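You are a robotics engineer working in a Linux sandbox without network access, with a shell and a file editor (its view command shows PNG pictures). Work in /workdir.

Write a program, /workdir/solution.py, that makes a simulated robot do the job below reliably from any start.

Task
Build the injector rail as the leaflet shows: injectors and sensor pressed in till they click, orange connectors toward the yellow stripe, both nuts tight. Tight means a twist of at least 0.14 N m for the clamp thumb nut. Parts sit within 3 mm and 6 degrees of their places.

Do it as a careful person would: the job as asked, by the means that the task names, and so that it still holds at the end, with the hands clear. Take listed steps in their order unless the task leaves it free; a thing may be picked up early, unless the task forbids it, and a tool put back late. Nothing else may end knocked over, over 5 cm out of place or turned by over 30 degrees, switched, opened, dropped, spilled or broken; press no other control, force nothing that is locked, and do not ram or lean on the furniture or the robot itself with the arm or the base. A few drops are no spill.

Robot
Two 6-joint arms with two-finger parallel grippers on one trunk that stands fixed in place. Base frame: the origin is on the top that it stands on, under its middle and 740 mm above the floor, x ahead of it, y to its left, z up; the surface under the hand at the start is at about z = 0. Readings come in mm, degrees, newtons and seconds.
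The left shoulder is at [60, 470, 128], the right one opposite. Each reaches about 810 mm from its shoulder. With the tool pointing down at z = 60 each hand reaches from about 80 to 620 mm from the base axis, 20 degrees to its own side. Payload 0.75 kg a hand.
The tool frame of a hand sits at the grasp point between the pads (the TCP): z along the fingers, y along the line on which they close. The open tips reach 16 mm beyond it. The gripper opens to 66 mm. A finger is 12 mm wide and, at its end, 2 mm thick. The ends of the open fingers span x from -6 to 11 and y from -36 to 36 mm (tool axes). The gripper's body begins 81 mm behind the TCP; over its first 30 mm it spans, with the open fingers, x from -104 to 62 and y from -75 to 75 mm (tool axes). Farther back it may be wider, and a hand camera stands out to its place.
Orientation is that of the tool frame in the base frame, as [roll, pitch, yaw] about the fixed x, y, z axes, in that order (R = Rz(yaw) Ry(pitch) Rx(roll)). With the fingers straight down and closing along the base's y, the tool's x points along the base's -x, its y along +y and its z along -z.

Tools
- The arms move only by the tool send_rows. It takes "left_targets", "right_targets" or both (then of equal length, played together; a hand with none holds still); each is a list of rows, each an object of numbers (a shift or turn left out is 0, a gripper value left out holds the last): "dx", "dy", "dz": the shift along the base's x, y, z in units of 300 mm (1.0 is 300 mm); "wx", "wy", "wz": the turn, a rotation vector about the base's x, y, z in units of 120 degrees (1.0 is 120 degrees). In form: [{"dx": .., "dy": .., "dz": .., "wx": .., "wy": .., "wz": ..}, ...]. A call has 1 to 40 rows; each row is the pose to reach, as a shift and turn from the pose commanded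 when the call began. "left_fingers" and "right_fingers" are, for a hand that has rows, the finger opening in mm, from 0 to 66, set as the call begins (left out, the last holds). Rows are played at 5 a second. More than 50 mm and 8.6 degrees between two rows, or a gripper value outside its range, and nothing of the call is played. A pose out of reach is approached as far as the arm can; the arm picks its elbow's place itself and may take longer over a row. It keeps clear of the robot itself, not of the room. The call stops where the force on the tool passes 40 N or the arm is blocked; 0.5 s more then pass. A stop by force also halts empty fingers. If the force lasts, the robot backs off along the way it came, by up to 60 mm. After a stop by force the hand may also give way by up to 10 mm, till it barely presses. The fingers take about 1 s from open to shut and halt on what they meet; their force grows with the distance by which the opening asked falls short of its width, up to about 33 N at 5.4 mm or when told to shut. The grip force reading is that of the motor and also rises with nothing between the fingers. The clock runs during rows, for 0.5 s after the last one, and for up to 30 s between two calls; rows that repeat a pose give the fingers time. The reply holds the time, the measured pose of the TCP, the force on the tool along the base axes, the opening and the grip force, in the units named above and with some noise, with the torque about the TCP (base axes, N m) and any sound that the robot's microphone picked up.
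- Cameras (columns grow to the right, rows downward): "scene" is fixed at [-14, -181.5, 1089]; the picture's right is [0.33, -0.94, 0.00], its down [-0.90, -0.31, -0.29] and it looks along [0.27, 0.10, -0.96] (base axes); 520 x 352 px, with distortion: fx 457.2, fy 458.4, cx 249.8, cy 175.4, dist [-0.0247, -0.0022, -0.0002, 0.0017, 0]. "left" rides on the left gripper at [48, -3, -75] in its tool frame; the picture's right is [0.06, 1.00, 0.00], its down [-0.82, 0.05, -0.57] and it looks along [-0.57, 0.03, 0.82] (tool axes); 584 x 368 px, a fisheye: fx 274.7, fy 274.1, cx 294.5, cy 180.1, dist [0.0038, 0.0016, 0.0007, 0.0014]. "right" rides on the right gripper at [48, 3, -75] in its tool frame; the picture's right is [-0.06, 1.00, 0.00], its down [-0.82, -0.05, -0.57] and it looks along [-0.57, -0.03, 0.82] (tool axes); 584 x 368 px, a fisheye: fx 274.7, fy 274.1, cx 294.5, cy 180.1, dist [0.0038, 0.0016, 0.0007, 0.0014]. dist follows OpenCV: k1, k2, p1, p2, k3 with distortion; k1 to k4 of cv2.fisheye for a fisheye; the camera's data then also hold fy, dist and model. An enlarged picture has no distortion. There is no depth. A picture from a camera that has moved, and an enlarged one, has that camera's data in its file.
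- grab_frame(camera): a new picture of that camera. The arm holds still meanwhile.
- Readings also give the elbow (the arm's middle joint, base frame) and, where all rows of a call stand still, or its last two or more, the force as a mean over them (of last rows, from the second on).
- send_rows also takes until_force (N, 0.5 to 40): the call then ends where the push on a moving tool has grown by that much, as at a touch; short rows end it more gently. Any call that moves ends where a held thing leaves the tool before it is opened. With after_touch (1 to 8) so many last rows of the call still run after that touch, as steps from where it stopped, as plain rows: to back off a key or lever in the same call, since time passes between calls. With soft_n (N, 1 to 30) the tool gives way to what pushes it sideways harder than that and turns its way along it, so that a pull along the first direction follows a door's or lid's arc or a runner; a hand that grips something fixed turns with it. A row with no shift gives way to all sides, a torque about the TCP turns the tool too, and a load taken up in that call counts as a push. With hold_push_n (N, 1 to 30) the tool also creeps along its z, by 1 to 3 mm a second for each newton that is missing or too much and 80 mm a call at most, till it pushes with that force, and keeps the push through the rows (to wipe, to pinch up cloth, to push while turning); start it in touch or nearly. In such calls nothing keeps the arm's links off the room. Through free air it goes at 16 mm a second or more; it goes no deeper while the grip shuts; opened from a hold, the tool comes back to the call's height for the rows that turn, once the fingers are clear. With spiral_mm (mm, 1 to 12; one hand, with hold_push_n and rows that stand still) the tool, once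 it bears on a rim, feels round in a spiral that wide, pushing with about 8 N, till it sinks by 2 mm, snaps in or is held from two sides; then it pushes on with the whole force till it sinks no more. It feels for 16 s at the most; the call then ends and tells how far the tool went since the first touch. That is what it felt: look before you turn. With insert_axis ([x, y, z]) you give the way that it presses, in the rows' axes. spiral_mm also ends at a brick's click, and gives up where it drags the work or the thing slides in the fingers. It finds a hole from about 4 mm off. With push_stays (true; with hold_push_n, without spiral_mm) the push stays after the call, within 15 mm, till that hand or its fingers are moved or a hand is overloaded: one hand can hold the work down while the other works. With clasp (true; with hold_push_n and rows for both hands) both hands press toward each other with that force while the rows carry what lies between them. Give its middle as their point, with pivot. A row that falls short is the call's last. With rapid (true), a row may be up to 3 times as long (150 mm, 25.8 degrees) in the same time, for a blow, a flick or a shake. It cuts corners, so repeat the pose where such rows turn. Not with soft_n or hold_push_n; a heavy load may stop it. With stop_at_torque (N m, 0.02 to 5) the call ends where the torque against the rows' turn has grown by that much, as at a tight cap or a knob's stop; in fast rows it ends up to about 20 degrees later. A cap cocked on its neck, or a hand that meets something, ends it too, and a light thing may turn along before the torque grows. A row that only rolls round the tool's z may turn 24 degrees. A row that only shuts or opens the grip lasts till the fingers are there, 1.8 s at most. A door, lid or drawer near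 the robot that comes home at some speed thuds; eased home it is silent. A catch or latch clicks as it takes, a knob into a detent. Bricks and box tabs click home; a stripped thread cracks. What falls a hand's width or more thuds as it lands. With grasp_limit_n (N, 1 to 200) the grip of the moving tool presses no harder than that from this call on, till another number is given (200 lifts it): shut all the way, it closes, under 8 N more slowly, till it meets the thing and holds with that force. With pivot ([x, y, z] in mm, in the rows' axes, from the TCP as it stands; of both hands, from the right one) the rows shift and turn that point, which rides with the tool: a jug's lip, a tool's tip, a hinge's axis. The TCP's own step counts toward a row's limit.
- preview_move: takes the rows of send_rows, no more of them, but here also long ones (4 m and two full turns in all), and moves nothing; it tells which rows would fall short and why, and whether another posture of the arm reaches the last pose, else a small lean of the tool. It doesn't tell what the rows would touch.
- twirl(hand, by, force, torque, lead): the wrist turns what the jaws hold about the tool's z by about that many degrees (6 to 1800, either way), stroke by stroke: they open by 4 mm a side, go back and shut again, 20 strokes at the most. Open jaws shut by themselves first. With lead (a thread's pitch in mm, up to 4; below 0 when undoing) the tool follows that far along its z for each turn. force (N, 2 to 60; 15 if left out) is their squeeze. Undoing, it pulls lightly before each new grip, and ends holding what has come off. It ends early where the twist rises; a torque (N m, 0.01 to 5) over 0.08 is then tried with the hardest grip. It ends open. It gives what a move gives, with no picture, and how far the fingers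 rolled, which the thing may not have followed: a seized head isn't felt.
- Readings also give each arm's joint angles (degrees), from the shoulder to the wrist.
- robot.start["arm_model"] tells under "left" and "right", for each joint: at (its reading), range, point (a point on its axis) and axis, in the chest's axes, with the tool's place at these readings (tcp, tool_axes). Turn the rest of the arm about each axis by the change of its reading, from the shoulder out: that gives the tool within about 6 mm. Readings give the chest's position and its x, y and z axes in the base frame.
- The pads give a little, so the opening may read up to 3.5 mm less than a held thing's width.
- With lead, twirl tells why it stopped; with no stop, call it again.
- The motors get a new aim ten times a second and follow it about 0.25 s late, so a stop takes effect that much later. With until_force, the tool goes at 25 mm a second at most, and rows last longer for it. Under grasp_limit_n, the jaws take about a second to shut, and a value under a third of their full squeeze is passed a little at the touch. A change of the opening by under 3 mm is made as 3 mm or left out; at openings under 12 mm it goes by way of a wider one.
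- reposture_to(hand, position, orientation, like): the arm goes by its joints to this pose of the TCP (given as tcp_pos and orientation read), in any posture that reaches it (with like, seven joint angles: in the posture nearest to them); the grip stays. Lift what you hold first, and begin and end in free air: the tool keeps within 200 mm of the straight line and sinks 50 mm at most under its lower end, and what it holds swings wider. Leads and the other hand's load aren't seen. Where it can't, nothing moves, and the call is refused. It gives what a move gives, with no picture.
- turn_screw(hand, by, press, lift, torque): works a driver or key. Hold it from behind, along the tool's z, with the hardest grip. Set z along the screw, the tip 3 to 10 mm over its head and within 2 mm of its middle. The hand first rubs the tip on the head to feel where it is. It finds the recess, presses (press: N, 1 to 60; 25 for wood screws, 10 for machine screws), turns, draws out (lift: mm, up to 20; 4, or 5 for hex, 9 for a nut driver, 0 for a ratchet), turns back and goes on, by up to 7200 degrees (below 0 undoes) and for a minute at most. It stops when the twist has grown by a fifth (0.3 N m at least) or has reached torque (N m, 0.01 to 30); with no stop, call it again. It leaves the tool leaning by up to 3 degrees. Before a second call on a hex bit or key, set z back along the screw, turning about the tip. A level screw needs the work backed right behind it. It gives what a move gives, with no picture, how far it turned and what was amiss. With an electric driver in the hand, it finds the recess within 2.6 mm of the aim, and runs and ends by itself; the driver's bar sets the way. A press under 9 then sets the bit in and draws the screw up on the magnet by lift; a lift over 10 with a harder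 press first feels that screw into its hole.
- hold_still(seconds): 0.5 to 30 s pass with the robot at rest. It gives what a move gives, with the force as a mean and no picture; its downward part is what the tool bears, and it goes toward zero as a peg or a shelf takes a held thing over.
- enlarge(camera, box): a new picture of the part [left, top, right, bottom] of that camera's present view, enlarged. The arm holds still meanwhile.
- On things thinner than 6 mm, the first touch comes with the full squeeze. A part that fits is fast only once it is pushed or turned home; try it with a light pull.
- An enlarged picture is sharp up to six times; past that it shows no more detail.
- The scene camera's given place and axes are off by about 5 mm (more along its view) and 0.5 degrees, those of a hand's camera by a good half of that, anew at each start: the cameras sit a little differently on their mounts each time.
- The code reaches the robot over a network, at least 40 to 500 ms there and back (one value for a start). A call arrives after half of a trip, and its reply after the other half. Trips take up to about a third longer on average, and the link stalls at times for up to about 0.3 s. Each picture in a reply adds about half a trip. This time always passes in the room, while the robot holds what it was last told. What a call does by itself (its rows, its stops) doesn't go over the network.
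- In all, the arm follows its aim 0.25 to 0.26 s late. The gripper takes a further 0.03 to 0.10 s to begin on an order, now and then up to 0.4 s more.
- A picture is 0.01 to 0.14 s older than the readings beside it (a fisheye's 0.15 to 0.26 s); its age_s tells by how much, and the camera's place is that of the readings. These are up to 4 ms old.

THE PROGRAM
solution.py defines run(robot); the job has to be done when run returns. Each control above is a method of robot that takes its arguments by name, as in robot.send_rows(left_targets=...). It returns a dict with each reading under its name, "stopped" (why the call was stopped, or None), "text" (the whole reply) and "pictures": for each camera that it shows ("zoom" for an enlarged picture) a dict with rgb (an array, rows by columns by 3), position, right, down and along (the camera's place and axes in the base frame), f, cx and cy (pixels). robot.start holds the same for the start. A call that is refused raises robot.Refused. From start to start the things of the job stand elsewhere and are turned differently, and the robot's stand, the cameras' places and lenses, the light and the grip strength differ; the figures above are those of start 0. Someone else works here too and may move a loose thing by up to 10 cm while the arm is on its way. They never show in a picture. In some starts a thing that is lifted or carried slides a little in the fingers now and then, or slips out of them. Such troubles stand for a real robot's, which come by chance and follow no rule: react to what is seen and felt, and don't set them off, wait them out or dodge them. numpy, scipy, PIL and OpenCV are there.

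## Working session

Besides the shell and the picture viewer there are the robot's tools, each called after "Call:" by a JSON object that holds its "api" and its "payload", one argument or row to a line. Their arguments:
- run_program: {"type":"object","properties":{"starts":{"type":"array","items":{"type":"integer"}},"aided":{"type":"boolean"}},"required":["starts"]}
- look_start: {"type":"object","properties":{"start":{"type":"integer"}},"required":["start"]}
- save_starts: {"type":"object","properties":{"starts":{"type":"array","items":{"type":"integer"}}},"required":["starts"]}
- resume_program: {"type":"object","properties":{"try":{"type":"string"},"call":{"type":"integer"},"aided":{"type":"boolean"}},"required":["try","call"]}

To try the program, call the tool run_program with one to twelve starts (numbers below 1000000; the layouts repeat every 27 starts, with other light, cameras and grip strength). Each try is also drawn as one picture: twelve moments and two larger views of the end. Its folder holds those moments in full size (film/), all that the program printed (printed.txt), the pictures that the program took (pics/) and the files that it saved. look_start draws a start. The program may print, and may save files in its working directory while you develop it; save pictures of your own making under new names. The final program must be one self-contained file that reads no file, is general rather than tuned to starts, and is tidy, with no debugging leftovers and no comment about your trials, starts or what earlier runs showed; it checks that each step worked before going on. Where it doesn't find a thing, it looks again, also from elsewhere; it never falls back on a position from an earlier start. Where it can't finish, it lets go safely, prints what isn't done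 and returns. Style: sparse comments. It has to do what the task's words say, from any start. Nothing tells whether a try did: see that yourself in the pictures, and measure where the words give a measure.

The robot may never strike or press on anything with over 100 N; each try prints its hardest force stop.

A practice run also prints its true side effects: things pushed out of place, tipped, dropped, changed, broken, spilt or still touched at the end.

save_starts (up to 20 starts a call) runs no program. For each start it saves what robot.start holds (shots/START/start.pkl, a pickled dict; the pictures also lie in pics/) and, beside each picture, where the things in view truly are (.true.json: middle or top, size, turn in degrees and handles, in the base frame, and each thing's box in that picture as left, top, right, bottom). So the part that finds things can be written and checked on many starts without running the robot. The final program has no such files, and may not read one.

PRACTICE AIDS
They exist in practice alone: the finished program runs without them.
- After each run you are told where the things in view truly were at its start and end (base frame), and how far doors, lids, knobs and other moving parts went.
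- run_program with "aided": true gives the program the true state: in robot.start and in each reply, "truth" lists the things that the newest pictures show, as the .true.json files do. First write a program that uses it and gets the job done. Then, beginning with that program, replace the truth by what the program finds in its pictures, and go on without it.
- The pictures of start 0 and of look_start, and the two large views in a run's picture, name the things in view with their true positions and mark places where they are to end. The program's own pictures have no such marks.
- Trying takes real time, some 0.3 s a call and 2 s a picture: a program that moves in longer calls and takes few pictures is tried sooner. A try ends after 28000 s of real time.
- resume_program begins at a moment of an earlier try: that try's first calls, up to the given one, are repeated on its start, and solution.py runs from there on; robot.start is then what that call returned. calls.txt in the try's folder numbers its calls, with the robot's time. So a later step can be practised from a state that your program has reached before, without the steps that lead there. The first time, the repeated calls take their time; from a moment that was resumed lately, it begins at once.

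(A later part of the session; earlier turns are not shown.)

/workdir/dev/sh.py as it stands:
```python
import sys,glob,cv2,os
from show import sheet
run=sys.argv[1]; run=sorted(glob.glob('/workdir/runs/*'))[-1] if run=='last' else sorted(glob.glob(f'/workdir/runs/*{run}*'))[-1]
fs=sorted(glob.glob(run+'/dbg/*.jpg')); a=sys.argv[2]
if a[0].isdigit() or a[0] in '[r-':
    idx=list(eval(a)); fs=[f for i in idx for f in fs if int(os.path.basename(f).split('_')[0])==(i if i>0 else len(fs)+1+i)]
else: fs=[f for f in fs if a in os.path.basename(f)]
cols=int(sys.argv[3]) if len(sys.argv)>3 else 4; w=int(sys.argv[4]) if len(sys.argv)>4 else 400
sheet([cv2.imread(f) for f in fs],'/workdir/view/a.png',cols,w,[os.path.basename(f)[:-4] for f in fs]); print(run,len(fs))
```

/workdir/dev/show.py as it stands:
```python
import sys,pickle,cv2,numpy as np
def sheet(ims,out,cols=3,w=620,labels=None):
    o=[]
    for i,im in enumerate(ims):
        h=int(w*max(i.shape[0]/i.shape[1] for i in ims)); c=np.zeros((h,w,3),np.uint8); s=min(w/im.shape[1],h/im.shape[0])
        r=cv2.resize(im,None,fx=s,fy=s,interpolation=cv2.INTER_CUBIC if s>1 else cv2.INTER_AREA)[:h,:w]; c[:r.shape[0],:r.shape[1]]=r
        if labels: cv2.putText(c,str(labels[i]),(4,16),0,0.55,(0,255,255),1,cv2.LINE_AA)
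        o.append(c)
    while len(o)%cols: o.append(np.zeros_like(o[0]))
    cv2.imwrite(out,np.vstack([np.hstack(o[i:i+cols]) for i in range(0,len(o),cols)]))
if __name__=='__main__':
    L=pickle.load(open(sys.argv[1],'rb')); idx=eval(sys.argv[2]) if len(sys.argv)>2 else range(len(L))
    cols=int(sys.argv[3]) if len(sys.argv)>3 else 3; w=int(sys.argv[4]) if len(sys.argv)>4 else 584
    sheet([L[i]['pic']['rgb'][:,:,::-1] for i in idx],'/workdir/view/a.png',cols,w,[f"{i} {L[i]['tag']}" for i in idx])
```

View /workdir/view/a.png

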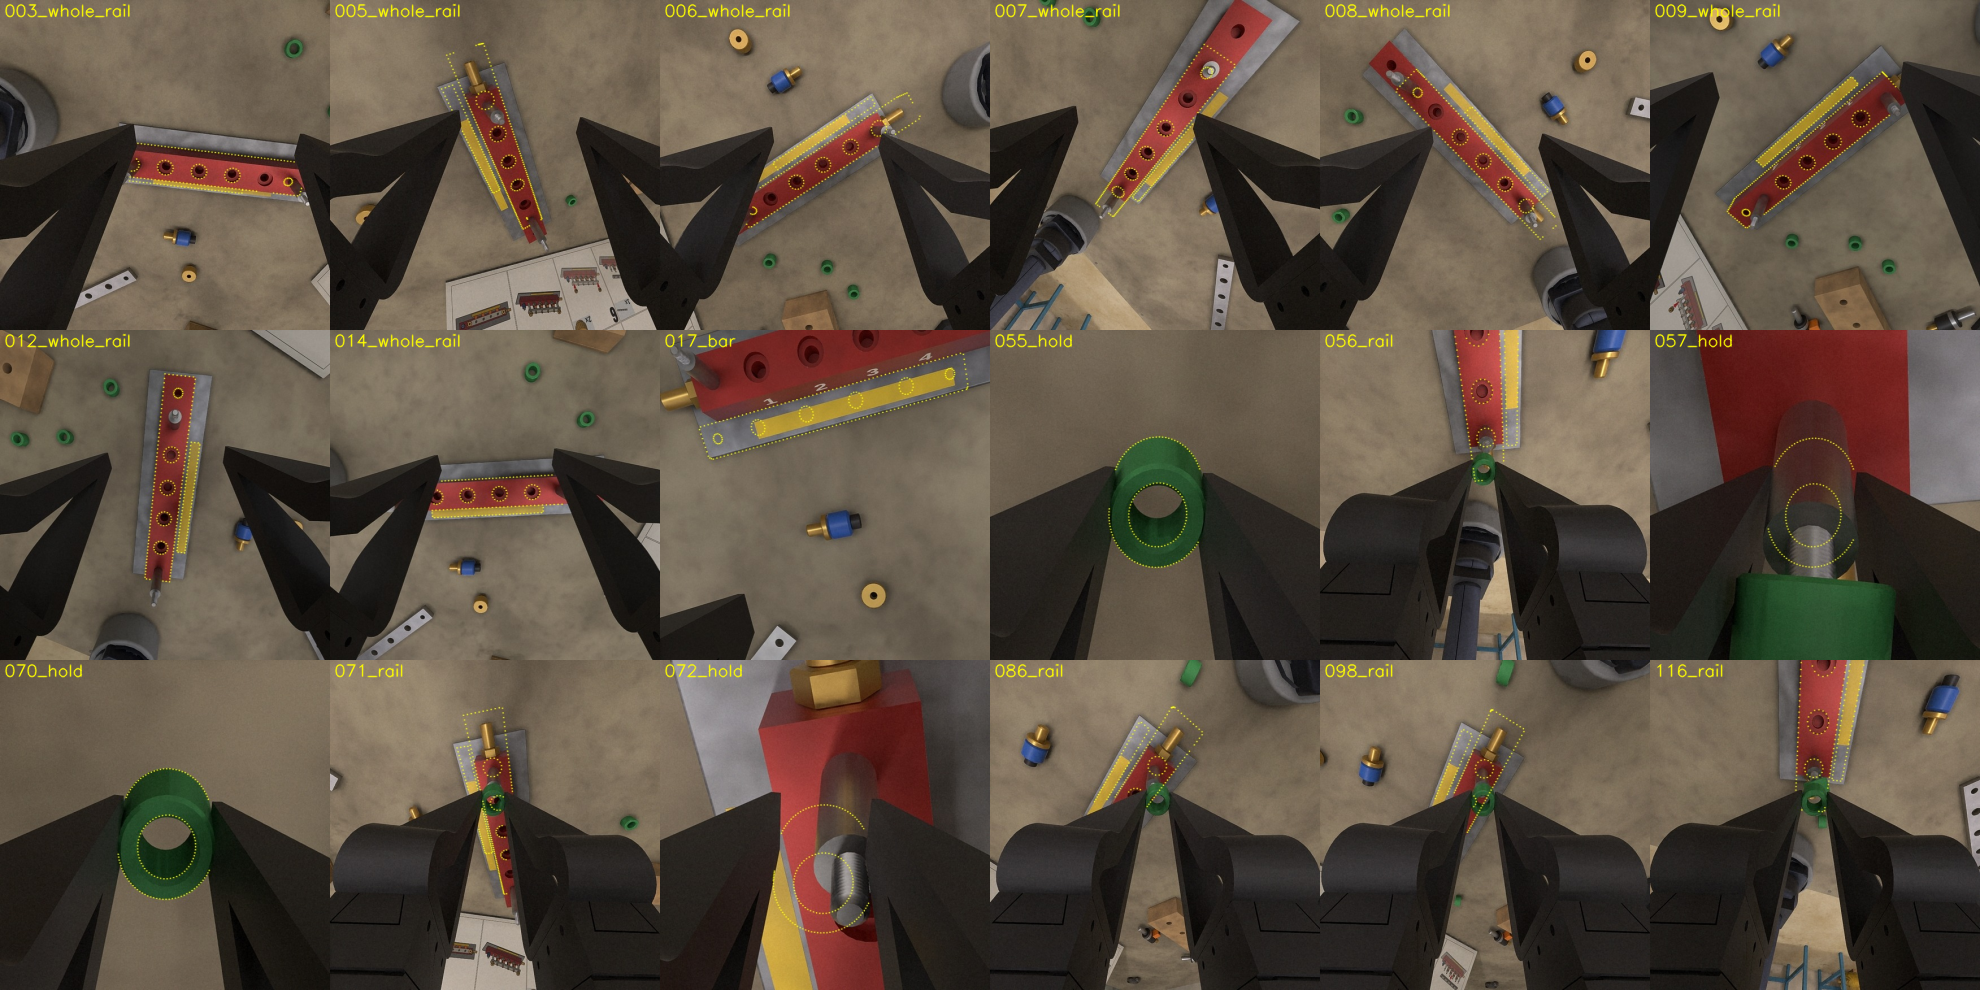

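```bash
cd /workdir; grep -n -v -E "flat \[|centred|turned" runs/051_start6/out.txt | awk '/===== seal 1/,/===== thumb nut 1/' | cut -c1-230; echo; grep -n -v -E "flat \[|centred|turned" runs/051_start2/out.txt | awk '/===== clamp bar/,/===== thumb nut 1/' | cut -c1-230 | head -50; for s in 1 2 3 5 6 7; do echo "-- $s"; grep -n -E "FOUND nut|FOUND bar|TROUBLE|STOP.*left the|NUT|=====" runs/051_start$s/out.txt | cut -c1-150 | head -24; done
```

```text
69:===== seal 1
70:plan seal direct right 1.7 [401.73 -14.75   5.5 ] [ 52.82  51.48  47.42   1.92  81.93 -92.07] [ 0.  0. -1.] -> [ 241.17 -281.21   34.02] [ 45.6   -7.12 133.56   1.92  54.4   -7.49] [ 0.  0. -1.]
71:  #50 seal 1.00 150 [ 0.62 -0.53  0.12  0.01 -0.14  0.  ] lit green 1.0 green 1.0
72:  #51 seal 1.00 211 [-0.25 -0.2  -0.04 -0.14 -0.14 -0.  ] lit green 1.0 green 1.0
73:  t176 at [ 0.79  0.29  0.21  0.04 -0.06  0.11] F [6.7 8.6 0.2] open 29.0 0.0 
74:  t178 gripped [ 0.8   0.09  0.11  0.04 -0.06  0.11] F [7.  8.2 0.3] open 14.4 3.1 
75:     firm 0.85 slid 0.97 [ 0.73  0.08 -0.25 -0.01 -2.86  0.01]
76:  #52 hold 0.97 145 [ 0.54 -0.5   0.25  1.68  2.31 -0.  ] lit green 0.9 green 1.0
77:  #53 rail 1.00 134 [-0.04 -0.06  0.15 -0.   -0.05  0.01] lit 1.0 red 1.0 yellow 1.0
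78:     firm 0.96 slid 0.99 [-0.63  0.02  0.75 -0.01  3.34  0.  ]
79:  #54 hold 0.96 144 [ 0.03  0.13 -0.23  0.01  0.   -0.  ] lit green 0.9 green 1.0
80:  #55 rail 1.00 166 [ 0.09 -0.1  -0.21 -0.03 -0.08 -0.02] lit 1.0 red 1.0 yellow 1.0
81:  t192 align [-0.46 -0.56 11.27 -0.54  0.53  0.05] F [0.3 1.3 1. ] open 14.4 3.6 
82:  #56 rail 1.00 167 [-0.3  -0.21  0.05  0.01 -0.09  0.03] lit 1.0 red 1.0 yellow 1.0
83:  t195 align [ 0.13  0.19 -1.18 -0.29  0.27 -0.  ] F [ 1.1  0.7 -0.1] open 14.4 3.8 
84:  #57 rail 1.00 166 [-0.21 -0.2  -0.18  0.02 -0.14  0.03] lit 1.0 red 1.0 yellow 1.0
85:  t198 align [-0.28 -0.27 -0.72 -0.56  0.13  0.  ] F [ 0.8 -0.3 -2.6] open 14.4 3.9 
86:  t201 lower 1.5  F [-0.9  0.2 -0.8] open 14.4 3.8 
87:  t203 lower 0.3  F [-1.1 -1.8  3.7] open 14.4 3.5 
88:  t203 down [-0.64 -0.38 -4.22 -0.83  0.49 -0.  ] F [-1.1 -1.8  3.7] open 14.4 3.5 
89:  #58 rail 0.93 224 [-0.29 -0.09  0.02  0.06 -0.06  0.01] lit 0.7 red 1.0 yellow 1.0
90:  #59 set seal 1.00 144 [-0.76  0.03 -0.44 -0.88  0.83  0.  ] lit green 1.0 green 1.0
91:SEAL [-0.22  0.79 -0.4   0.61  1.04  0.  ] ([237.0, -280.0, 35.0], 69.0, 0)
92:SAVED seal1 207.9 cpu 18
93:===== clamp bar
94:plan bar direct right 0.0 [ 106.73 -243.34    4.08] [ 77.53  -6.97 142.5    2.08  45.32   4.26] [-0.  0. -1.] -> [ 254.56 -222.95   90.02] [ 50.88  -4.45 118.62   1.92  66.66 152.85] [ 0.  0. -1.]
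95:  #60 bar 0.95 211 [-0.17 -1.    0.06 -0.07  0.02 -0.02] steel 1.0 lit 0.9
96:  #61 bar 0.93 220 [-0.19 -0.04  0.13 -0.04  0.01  0.02] steel 1.0 lit 0.8
97:  t223 at [ 0.11  0.07  0.53 -0.37  0.01  0.19] F [-0.7 -3.4 -3.2] open 33.4 0.0 
98:  t226 gripped [ 0.1   0.48  0.73 -0.27 -0.02  0.2 ] F [0.4 0.4 1.1] open 21.6 13.3 
99:     firm 0.87 slid 0.89 [-0.97 -0.01  0.2   0.    0.03 -0.  ]
100:  #62 hold 0.87 225 [ 0.19  0.56  0.02 -0.    0.    0.  ] steel 1.0 lit 0.7
101:  #63 rail 0.99 105 [-0.15  0.12 -0.02  0.02  0.03 -0.06] lit 1.0 red 1.0 yellow 1.0
102:     firm 0.80 slid 0.81 [-0.44  0.07  0.27  0.   -0.11 -0.04]
103:  #64 hold 0.80 224 [-0.02 -0.41 -0.11 -0.    0.    0.02] steel 0.8 lit 0.7
104:  #65 rail 0.90 95 [-0.01  0.21  0.05  0.03  0.02 -0.01] lit 0.8 red 1.0 yellow 1.0
105:  #66 rail 0.82 72 [-0.06  0.    0.08 -0.   -0.   -0.01] lit 0.8 green 0.0 red 1.0
106:     firm 0.61 slid 0.64 [ 0.09 -0.01  0.32  0.   -0.33  0.05]
107:  #67 hold 0.61 224 [ 0.02  0.11  0.05 -0.02  0.01 -0.03] steel 0.5 lit 0.7
108:  t253 poised [-0.38 -0.13 -0.22  0.25 -0.07 -0.02] F [2.5 2.5 0.6] open 21.6 12.8 
109:  t255 lower 0.8  F [ 0.2  0.4 -2. ] open 21.6 13.0 
110:  t257 down [ -0.71  -0.44 -12.27  -0.26   0.43  -0.06] F [-1.  -1.8 -2.5] open 21.6 12.1 
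111:  #68 set bar 0.80 203 [-0.7  -0.14 -0.52 -0.03  0.   -0.07] steel 0.8 lit 0.8
112:BAR ([251.0, -221.0, 79.0], -103.0, 0)
113:SAVED clampbar 262.1 cpu 19
114:===== thumb nut 1

86:===== clamp bar
87:plan bar direct right 0.0 [ 384.64 -287.01    7.27] [ 36.05   9.8  120.68 -16.53  40.84 -34.73] [ 0.23 -0.04 -0.97] -> [ 224.45 -253.81   90.06] [ 53.   -12.26 126.41  -1.64  65.54 135.89] [ 0.  0. -1.]
89:  #53 bar 0.95 199 [ 2.24 -3.77 -3.01  0.89  2.97  0.06] steel 1.0 lit 0.9
91:  #54 bar 0.89 214 [ 0.68 -0.02  0.07 -0.05  0.02 -0.03] steel 1.0 lit 0.8
92:  t227 at [-0.13 -0.28  0.29 -0.14  0.13 -0.04] F [-1.6 -1.2 -1.3] open 33.2 0.1 
93:  t231 gripped [-0.52  0.83  2.58 -0.07 -0.08  0.16] F [-1.4  1.   1.3] open 0.0 25.9 
94:TROUBLE Trouble('the bar is not in the fingers')
95:  #55 whole rail 0.87 299 [1.04 1.99 0.13 0.07 0.24 0.  ] green 0.3 lit green 0.4 lit 1.0 red 1.0 yellow 1.0
96:  #56 set bar 0.19 250 [ 0.72  0.06 -0.06 -0.    0.01 -0.  ] steel 0.2 lit 0.1
97:  #58 bar 0.99 258 [-1.21  0.03  0.1  -0.06 -0.07 -1.58] steel 1.0 lit 1.0
98:FOUND bar [ 397.18 -290.17    4.1 ] [-0.  0.  1.]
99:plan bar direct right 0.0 [ 397.18 -290.17    4.1 ] [ 28.43  15.67 111.01  -1.74  52.97 127.02] [ 0. -0. -1.] -> [ 225.39 -251.95   90.07] [ 53.08 -11.91 126.08  -1.63  65.51 135.96] [ 0.  0. -1.]
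101:  #59 bar 0.81 205 [ 1.1   0.7   0.1  -0.01 -0.01  0.11] steel 0.8 lit 0.8
103:  #60 bar 0.86 210 [-0.06  0.02  0.07 -0.01  0.   -0.23] steel 0.9 lit 0.8
104:  t270 at [ 0.05  0.52 -0.53 -0.07  0.14 -0.05] F [-0.1  1.4 -1.4] open 32.8 0.2 
105:  t272 gripped [ 0.06  0.62 -0.33  0.03  0.12 -0.05] F [ 1.3  1.6 -0.2] open 21.6 12.7 
106:     firm 0.74 slid 0.82 [ 0.71  0.76 -0.56  0.01 -0.16  0.27]
107:  #61 hold 0.74 221 [ 0.65  0.11  0.1  -0.03  0.01 -0.13] steel 0.8 lit 0.7
108:  #62 rail 0.70 115 [ 0.78  0.58  0.01 -0.01  0.06 -0.06] green 0.0 lit green 0.2 lit 0.8 red 1.0 yellow 1.0
109:     firm 0.82 slid 0.80 [ 0.6   0.07 -0.67  0.    0.2   0.22]
110:  #63 hold 0.82 220 [ 0.04  0.14  0.06  0.01  0.   -0.16] steel 1.0 lit 0.6
111:  #64 rail 0.68 105 [-0.43  0.19 -0.09  0.03  0.04 -0.03] green 0.1 lit green 0.5 lit 0.6 red 1.0 yellow 1.0
112:  #65 rail 0.58 84 [ 0.03  0.01  0.08  0.02 -0.   -0.01] green 0.5 lit green 0.3 lit 0.6 red 0.9
113:     firm 0.56 slid 0.63 [ 1.03 -0.2  -1.79 -0.    0.81 -0.14]
114:  #66 hold 0.56 222 [-0.22  0.02  0.06  0.02  0.    0.13] steel 0.5 lit 0.6
115:  t300 poised [0.03 0.04 0.09 0.1  0.08 0.08] F [ 0.5  1.2 -1.9] open 21.6 12.3 
116:  t303 lower 0.0  F [ 0.2  1.5 -0.2] open 21.6 12.9 
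117:  t305 down [ -0.6   -0.84 -13.17  -0.96   0.8    0.22] F [ 1.2  1.6 -3.6] open 21.6 13.3 
118:  #67 set bar 0.94 195 [-0.08 -0.95 -0.68 -0.1  -0.02  0.01] steel 1.0 lit 0.9
119:BAR ([224.0, -253.0, 79.0], 97.0, 0)
120:SAVED clampbar 310.3 cpu 18
121:===== thumb nut 1
-- 1
1:===== finding the parts
24:FOUND bar [ 453.67 -274.31    4.68] [-0.01 -0.01  1.  ]
34:FOUND nut [ 400.89 -107.95    8.  ] [-0.  0. -1.]
38:FOUND nut [ 175.76 -147.09    8.  ] [ 0. -0.  1.]
63:===== seal 1
84:===== clamp bar
106:===== thumb nut 1
166:NUT 5.4956764566583995 [np.float64(0.28)] ([279.0, 65.0, 90.0], 36.0, 0) ([280.0, -42.0, 45.0], -90.0, 0)
169:===== thumb nut 2
170:TROUBLE Trouble('there is no way to carry the nut')
176:FOUND nut [ 397.23 -109.39    8.01] [-0.  0. -1.]
177:TROUBLE Trouble('there is no way to carry the nut')
183:FOUND nut [ 396.95 -109.52    8.02] [-0.  0. -1.]
184:TROUBLE Trouble('there is no way to carry the nut')
190:FOUND nut [ 396.72 -109.67    8.02] [ 0.  0. -1.]
191:TROUBLE Trouble('there is no way to carry the nut')
197:FOUND nut [ 396.66 -110.01    8.01] [-0.  0. -1.]
198:TROUBLE Trouble('there is no way to carry the nut')
205:FOUND nut [ 396.44 -109.58    9.08] [-0.08  0.08 -0.99]
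211:TROUBLE Trouble('there is no way to carry the nut')
218:FOUND nut [ 396.48 -109.66    9.01] [-0.07  0.08 -0.99]
224:TROUBLE Trouble('there is no way to carry the nut')
230:FOUND nut [ 396.32 -109.98    8.01] [-0.  0. -1.]
231:TROUBLE Trouble('there is no way to carry the nut')
-- 2
1:===== finding the parts
19:FOUND bar [ 384.64 -287.01    7.27] [-0.23  0.04  0.97]
42:FOUND nut [ 130.39 -151.1     8.07] [-0. -0. -1.]
49:FOUND nut [ 290.09 -552.09    8.  ] [0. 0. 1.]
63:===== seal 1
86:===== clamp bar
94:TROUBLE Trouble('the bar is not in the fingers')
98:FOUND bar [ 397.18 -290.17    4.1 ] [-0.  0.  1.]
121:===== thumb nut 1
199:NUT 5.466834580388472 [np.float64(0.30000000000000004)] ([205.0, -163.0, 90.0], 68.0, 0) ([221.0, -268.0, 45.0], -81.0, 0)
202:===== thumb nut 2
203:TROUBLE Trouble('there is no way to carry the nut')
209:FOUND nut [ 132.63 -151.46    8.11] [ 0.01  0.   -1.  ]
210:TROUBLE Trouble('there is no way to carry the nut')
216:FOUND nut [ 132.98 -151.28    8.63] [-0.06 -0.03 -1.  ]
241:TROUBLE Trouble('there is no way to carry the nut')
248:FOUND nut [ 322.37 -126.33   11.  ] [-0.52  0.85  0.  ]
265:FOUND nut [ 321.81 -125.97   11.  ] [-0.53  0.85  0.  ]
278:TROUBLE Trouble('there is no way to carry the nut')
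299:    log('=====', name); J.insist(step, *args); save(J, name.replace(' ', ''))
-- 3
1:===== finding the parts
23:FOUND bar [ 260.48 -278.93    4.14] [0. 0. 1.]
34:FOUND nut [ 125.92 -255.14    8.  ] [-0.  0.  1.]
36:FOUND nut [  67.   -223.81    8.  ] [-0.  0.  1.]
57:===== seal 1
65:  STOP stopped in row 25 (left hand): the held thing left the tool; the commanded pose is now the measured one [-0.6  0.5 -0.7] [0.04, 0.12, -0.01]
66:TROUBLE Stopped('the left arm was stopped: stopped in row 25 (left hand): the held thing left the tool; the commanded pose is now the measured one'
95:===== clamp bar
116:===== thumb nut 1
175:NUT 5.489956856079202 [np.float64(0.355)] ([277.0, 165.0, 90.0], 168.0, 0) ([278.0, 58.0, 45.0], -89.0, 0)
178:===== thumb nut 2
229:NUT 5.5504960033917685 [np.float64(0.275)] ([274.0, -28.0, 90.0], -169.0, 0) ([275.0, 54.0, 45.0], -91.0, 0)
-- 5
1:===== finding the parts
23:FOUND bar [ 174.48 -289.13    4.27] [ 0. -0.  1.]
27:FOUND nut [ 402.65 -225.82    8.  ] [-0. -0.  1.]
34:FOUND nut [ 503.8  -270.31    8.  ] [ 0. -0.  1.]
57:===== seal 1
78:===== clamp bar
99:===== thumb nut 1
152:NUT 5.673157691731907 [np.float64(0.29000000000000004)] ([330.0, -56.0, 90.0], 1.0, 0) ([226.0, -80.0, 45.0], -167.0, 0)
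155:===== thumb nut 2
208:NUT 5.537110756435192 [np.float64(0.26)] ([147.0, -99.0, 90.0], -170.0, 0) ([226.0, -80.0, 45.0], -167.0, 0)
-- 6
1:===== finding the parts
36:FOUND nut [ 382.8  -105.66    8.  ] [-0.  0.  1.]
41:FOUND nut [ 288.32 -218.13   15.15] [-0.97  0.24 -0.  ]
51:FOUND bar [ 106.73 -243.34    4.08] [ 0. -0.  1.]
69:===== seal 1
93:===== clamp bar
114:===== thumb nut 1
164:NUT 5.506456661604341 [np.float64(0.35500000000000004)] ([223.0, -312.0, 90.0], -14.0, 0) ([250.0, -209.0, 45.0], 75.0, 0)
167:===== thumb nut 2
168:TROUBLE Trouble('there is no way to carry the nut')
177:FOUND nut [ 399.85 -201.64    8.  ] [0. 0. 1.]
232:NUT 5.545669560384002 [np.float64(0.22999999999999998), np.float64(0.33499999999999996)] ([268.0, -131.0, 90.0], -167.0, 0) ([248.0, -210.0, 45.0]
-- 7
1:===== finding the parts
25:FOUND bar [ 128.53 -288.56    4.02] [0. 0. 1.]
32:FOUND nut [ 382.52 -174.39    8.  ] [-0.  0.  1.]
34:FOUND nut [127.76 -39.88   8.  ] [ 0. -0.  1.]
59:===== seal 1
80:===== clamp bar
101:===== thumb nut 1
153:NUT 5.495905025232003 [np.float64(0.33999999999999997)] ([268.0, 152.0, 90.0], 122.0, 0) ([257.0, 46.0, 45.0], -95.0, 0)
156:===== thumb nut 2
206:NUT 5.498402225906201 [np.float64(0.27)] ([244.0, -39.0, 90.0], 119.0, 0) ([254.0, 42.0, 45.0], -97.0, 0)
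```

```bash
cd /workdir/dev; sed -n 30,35p ../runs/051_start1/out.txt; sed -n 38,43p ../runs/051_start2/out.txt; sed -n 76,85p ../runs/051_start2/out.txt; python3 sh.py 051_start6 "[59,63,65,66,68,-1]" 6 330; cp ../view/a.png ../view/b.png; python3 sh.py 051_start2 "[26,27,52,53,54,55,58,62,64,65,-20,-1]" 6 330; python3 -c "
import cv2,numpy as np
a=cv2.imread('/workdir/view/a.png');b=cv2.imread('/workdir/view/b.png');cv2.imwrite('/workdir/view/a.png',np.vstack([b,a]))"; grep -l . ../shots/1/pics/*true* | head -3; python3 - <<'E'
import json,glob
for s in (1,2):
    for t in json.load(open(glob.glob(f'/workdir/shots/{s}/pics/*scene*.true.json')[0])):
        if isinstance(t,dict) and ('nut' in t['name'] or 'bar' in t['name']): print(s,t)
E
```

```text
     tumbled 0.79 [-0.  0. -1.]
     flat ['0.73'] propped 0.79 [ 0.07 -0.   -0.14  0.13  0.3   0.  ]
     flat ['0.73'] propped 0.77 [ -1.69  -0.82   2.23  -0.01 -14.11   0.  ]
  #20 nut 0.79 43 [   3.18    2.34   -6.45  -25.03 -178.25   -0.  ] brass 0.8
FOUND nut [ 400.89 -107.95    8.  ] [-0.  0. -1.]
     tumbled 0.85 [ 0. -0.  1.]
  #23 injector 0.16 152 [-0.26  0.07 -0.   -0.   -0.02  2.14] black 0.1 orange 0.2 brass 0.3
     tumbled 0.68 [ 0. -0. -1.]
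     flat ['0.54'] propped 0.91 [-0.42  0.43 -3.29 -0.27  0.26  0.01]
  #24 nut 0.91 46 [  -3.69   -1.07   -2.25  -35.65 -176.25    0.5 ] brass 0.9
FOUND nut [ 130.39 -151.1     8.07] [-0. -0. -1.]
  #25 nut 0.11 76 [-2.78  3.19 -0.01  0.   -0.    0.  ] brass 0.2 lit 0.0
  #49 rail 1.00 118 [-0.21 -0.13  0.41 -0.09  0.05 -0.04] yellow 1.0 lit 1.0 red 1.0
  t197 align [ 0.3   0.57  0.21 -0.34 -0.18  0.03] F [ 1.3  1.8 -1.2] open 14.3 3.8 
  #50 rail 0.99 118 [-0.22 -0.15  0.42 -0.08  0.08 -0.12] yellow 1.0 lit 1.0 red 1.0
  t202 align [ 0.07  0.3   0.2  -0.36 -0.11  0.02] F [0.9 1.6 0.4] open 14.1 3.4 
  t205 lower 0.4  F [-1.1 -1.5 -1. ] open 14.1 3.3 
  t205 down [ 0.31 -0.69 -4.11 -0.96 -0.05  0.13] F [-1.1 -1.5 -1. ] open 14.1 3.3 
  #51 rail 0.92 168 [-0.14 -0.35  0.52 -0.07  0.    0.04] yellow 1.0 lit 0.8 red 1.0
  #52 set seal 1.00 138 [ 1.33 -0.3  -1.34 -1.53  0.17  0.  ] green 1.0 lit green 1.0
SEAL [ 0.56  1.27 -1.3  -0.35 -1.5   0.  ] ([219.0, -193.0, 35.0], -63.0, 0)
SAVED seal1 210.4 cpu 15
/workdir/runs/051_start6 6
/workdir/runs/051_start2 12
../shots/1/pics/000_left.true.json
../shots/1/pics/000_right.true.json
../shots/1/pics/000_scene.true.json
```

View /workdir/view/a.png

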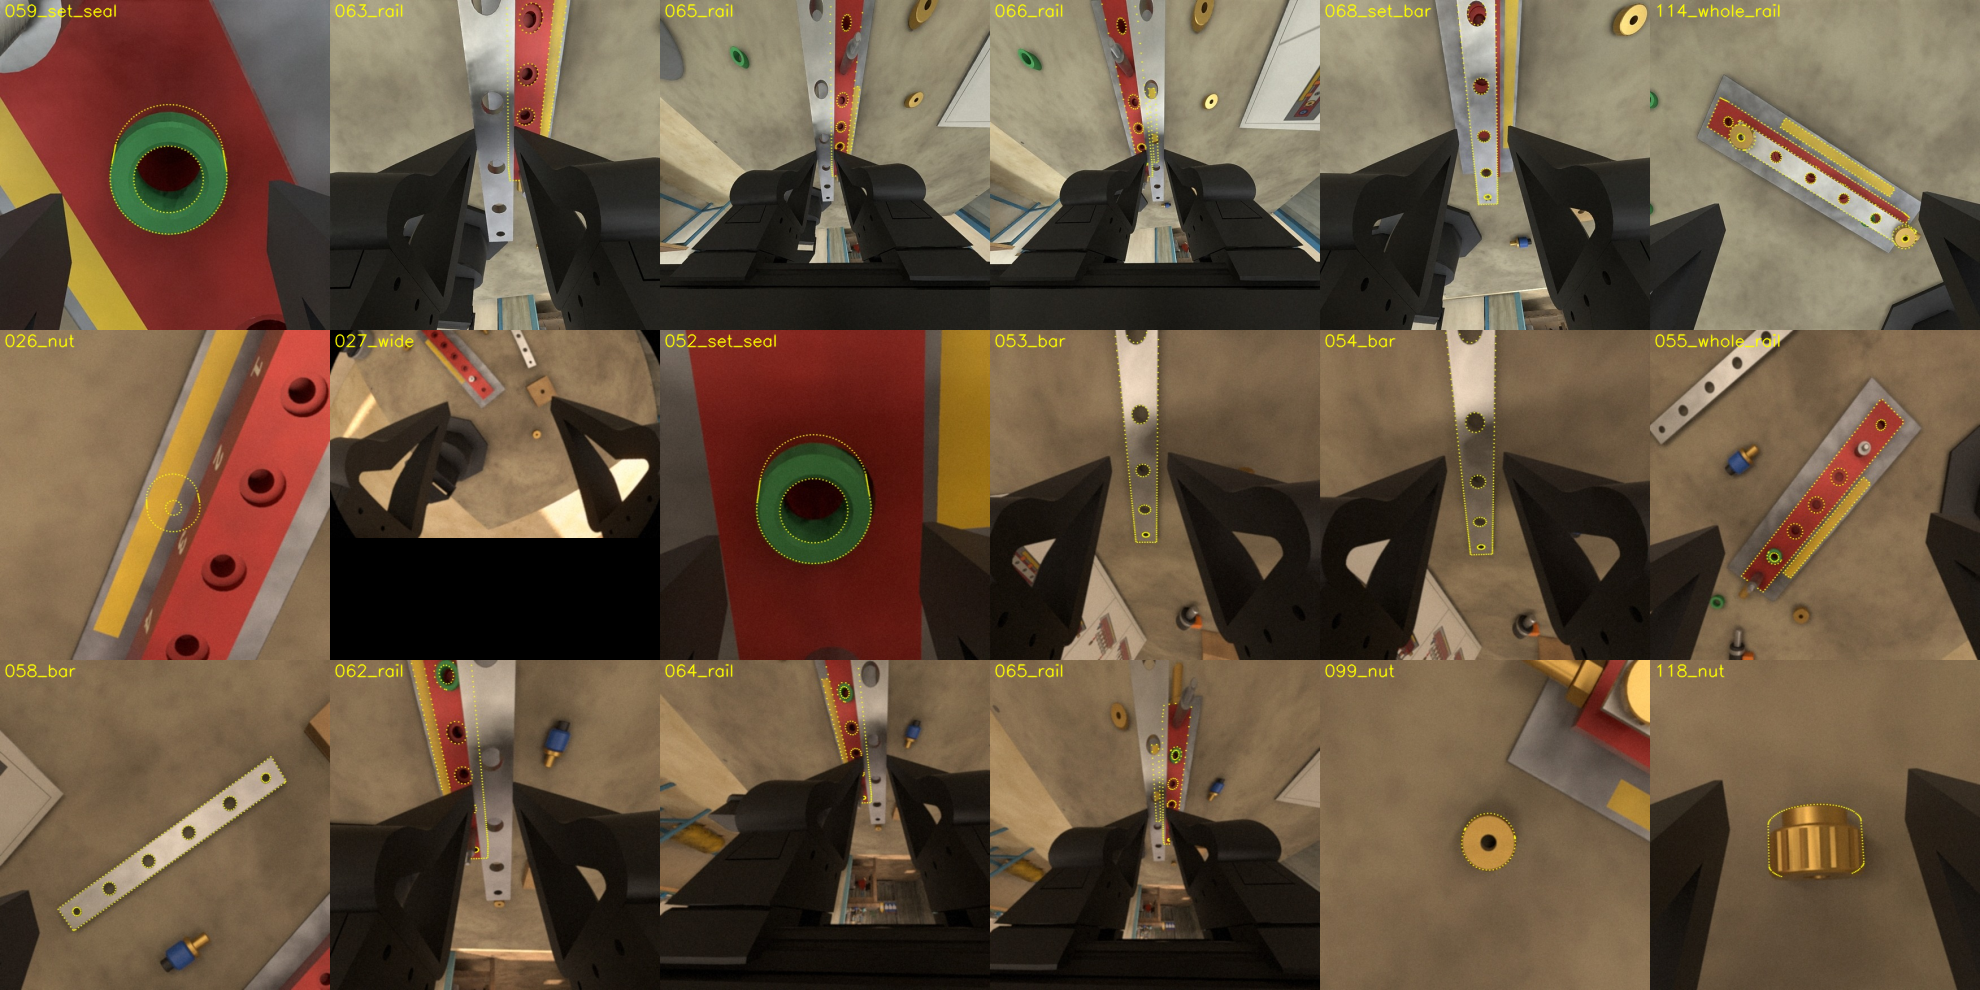

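```bash
cd /workdir/dev; sed -n 14,19p ../runs/051_start2/out.txt; ls ../runs/051_start6/dbg/*.jpg | awk -F/ '{print $NF}' | sed -n 68,120p | tr '\n' ' '; python3 sh.py 051_start6 "[74,75,76,77,78,79,80,86,87,88,89,114]" 6 330; tail -30 ../runs/051_start6/printed.txt
```

```text
  #10 whole rail 0.91 292 [-0.35  1.93  0.43 -0.33  0.26  0.04] yellow 1.0 lit 0.7 red 1.0
  #11 whole rail 0.98 265 [-0.41 -0.17  0.58 -0.01  0.63 -0.24] yellow 1.0 lit 0.9 red 1.0
[-0.36 -0.06  0.41  1.73 -0.11  0.44  0.41 -0.35 -0.81 -1.33  1.04  1.93  0.1  -0.08  0.29] [ 223.59 -251.96    0.05  -83.79]
     flat ['0.73'] propped 0.98 [  1.24  -0.75  -2.09  -2.65 -13.12  -0.16]
  #13 bar 0.98 247 [  0.58   0.13   3.14  -2.57 -13.17  -0.18] steel 1.0 lit 1.0
FOUND bar [ 384.64 -287.01    7.27] [-0.23  0.04  0.97]
068_set_bar.jpg 069_nut.jpg 070_nut.jpg 071_hold.jpg 072_rail.jpg 073_hold.jpg 074_rail.jpg 075_rail.jpg 076_rail.jpg 077_set_nut.jpg 078_set_nut.jpg 079_set_nut.jpg 080_set_nut.jpg 081_set_nut.jpg 082_set_nut.jpg 083_set_nut.jpg 084_set_nut.jpg 085_set_nut.jpg 086_set_nut.jpg 087_whole_rail.jpg 088_whole_rail.jpg 089_set_nut.jpg 090_wide.jpg 091_nut.jpg 092_wide.jpg 093_nut.jpg 094_nut.jpg 095_nut.jpg 096_nut.jpg 097_hold.jpg 098_rail.jpg 099_hold.jpg 100_rail.jpg 101_rail.jpg 102_rail.jpg 103_set_nut.jpg 104_set_nut.jpg 105_set_nut.jpg 106_set_nut.jpg 107_set_nut.jpg 108_set_nut.jpg 109_set_nut.jpg 110_set_nut.jpg 111_set_nut.jpg 112_set_nut.jpg 113_set_nut.jpg 114_whole_rail.jpg /workdir/runs/051_start6 12
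```

View /workdir/view/a.png

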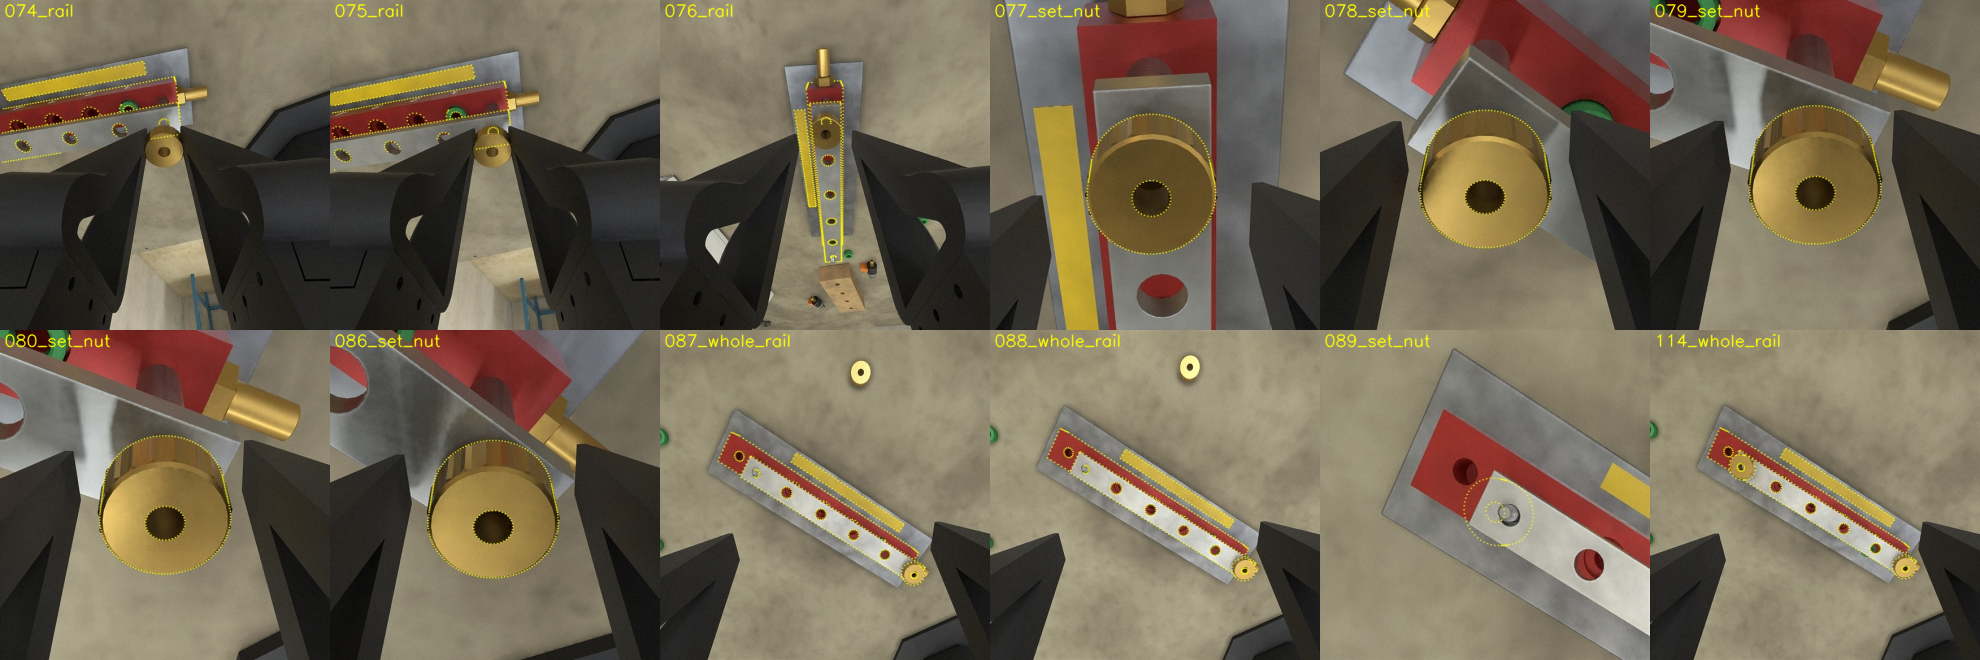

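```bash
cd /workdir/dev; python3 - <<'E'
import json,glob
for s in (2,):
  for f in glob.glob(f'/workdir/shots/{s}/pics/*.true.json'):
    d=json.load(open(f)); d=d if isinstance(d,list) else list(d.values())[0]
    for t in d:
        if 'bar' in str(t) or 'sensor' in str(t): print(s,t)
E
sed -n 88,91p ../runs/051_start2/out.txt; python3 sh.py 051_start2 "[13,53,54,58]" 4 490; cat lib.py
```

```text
     flat ['0.57'] propped 0.95 [ 1.33  2.03 -4.18  1.    2.95  0.49]
  #53 bar 0.95 199 [ 2.24 -3.77 -3.01  0.89  2.97  0.06] steel 1.0 lit 0.9
     flat ['0.89'] propped 0.92 [ 0.01  0.14 -0.49  0.3   2.18 -0.02]
  #54 bar 0.89 214 [ 0.68 -0.02  0.07 -0.05  0.02 -0.03] steel 1.0 lit 0.8
/workdir/runs/051_start2 4
import glob, pickle, json, os, sys
exec(compile(''.join(open(f).read() for f in sorted(glob.glob('/workdir/src/[a-z]_*.py'))), 'src', 'exec'))
np.set_printoptions(precision=2, suppress=True, linewidth=200)
def log(*a): pass
def dump(*a): return 0
from show import sheet
def survey(path):
    d = pickle.load(open(path, 'rb')); ps = []
    for p in d['pictures']:
        P = Picture(p['data']); P.pose = p['pose']; P.tag = p['tag']; ps.append(P)
    truth = []
    for t in [t for ts in d['truth'] for t in ts]:
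        if not any(u['name'] == t['name'] and norm(np.subtract(u['centre'], t['centre'])) < 5 for u in truth): truth.append(t)
    return ps, truth, d['rail']
def crop(P, p, size, out=240):
    c = apply(inv(P.pose), p); u = P.project(c)[0]; h = size / 2 * P.f / norm(c)
    M = np.array([[out / 2 / h, 0, out / 2 - u[0] * out / 2 / h], [0, out / 2 / h, out / 2 - u[1] * out / 2 / h]])
    return cv2.warpAffine(P.rgb[:, :, ::-1], M, (out, out), flags=cv2.INTER_CUBIC)Traceback (most recent call last):
  File "<stdin>", line 5, in <module>
TypeError: 'float' object is not iterable
```

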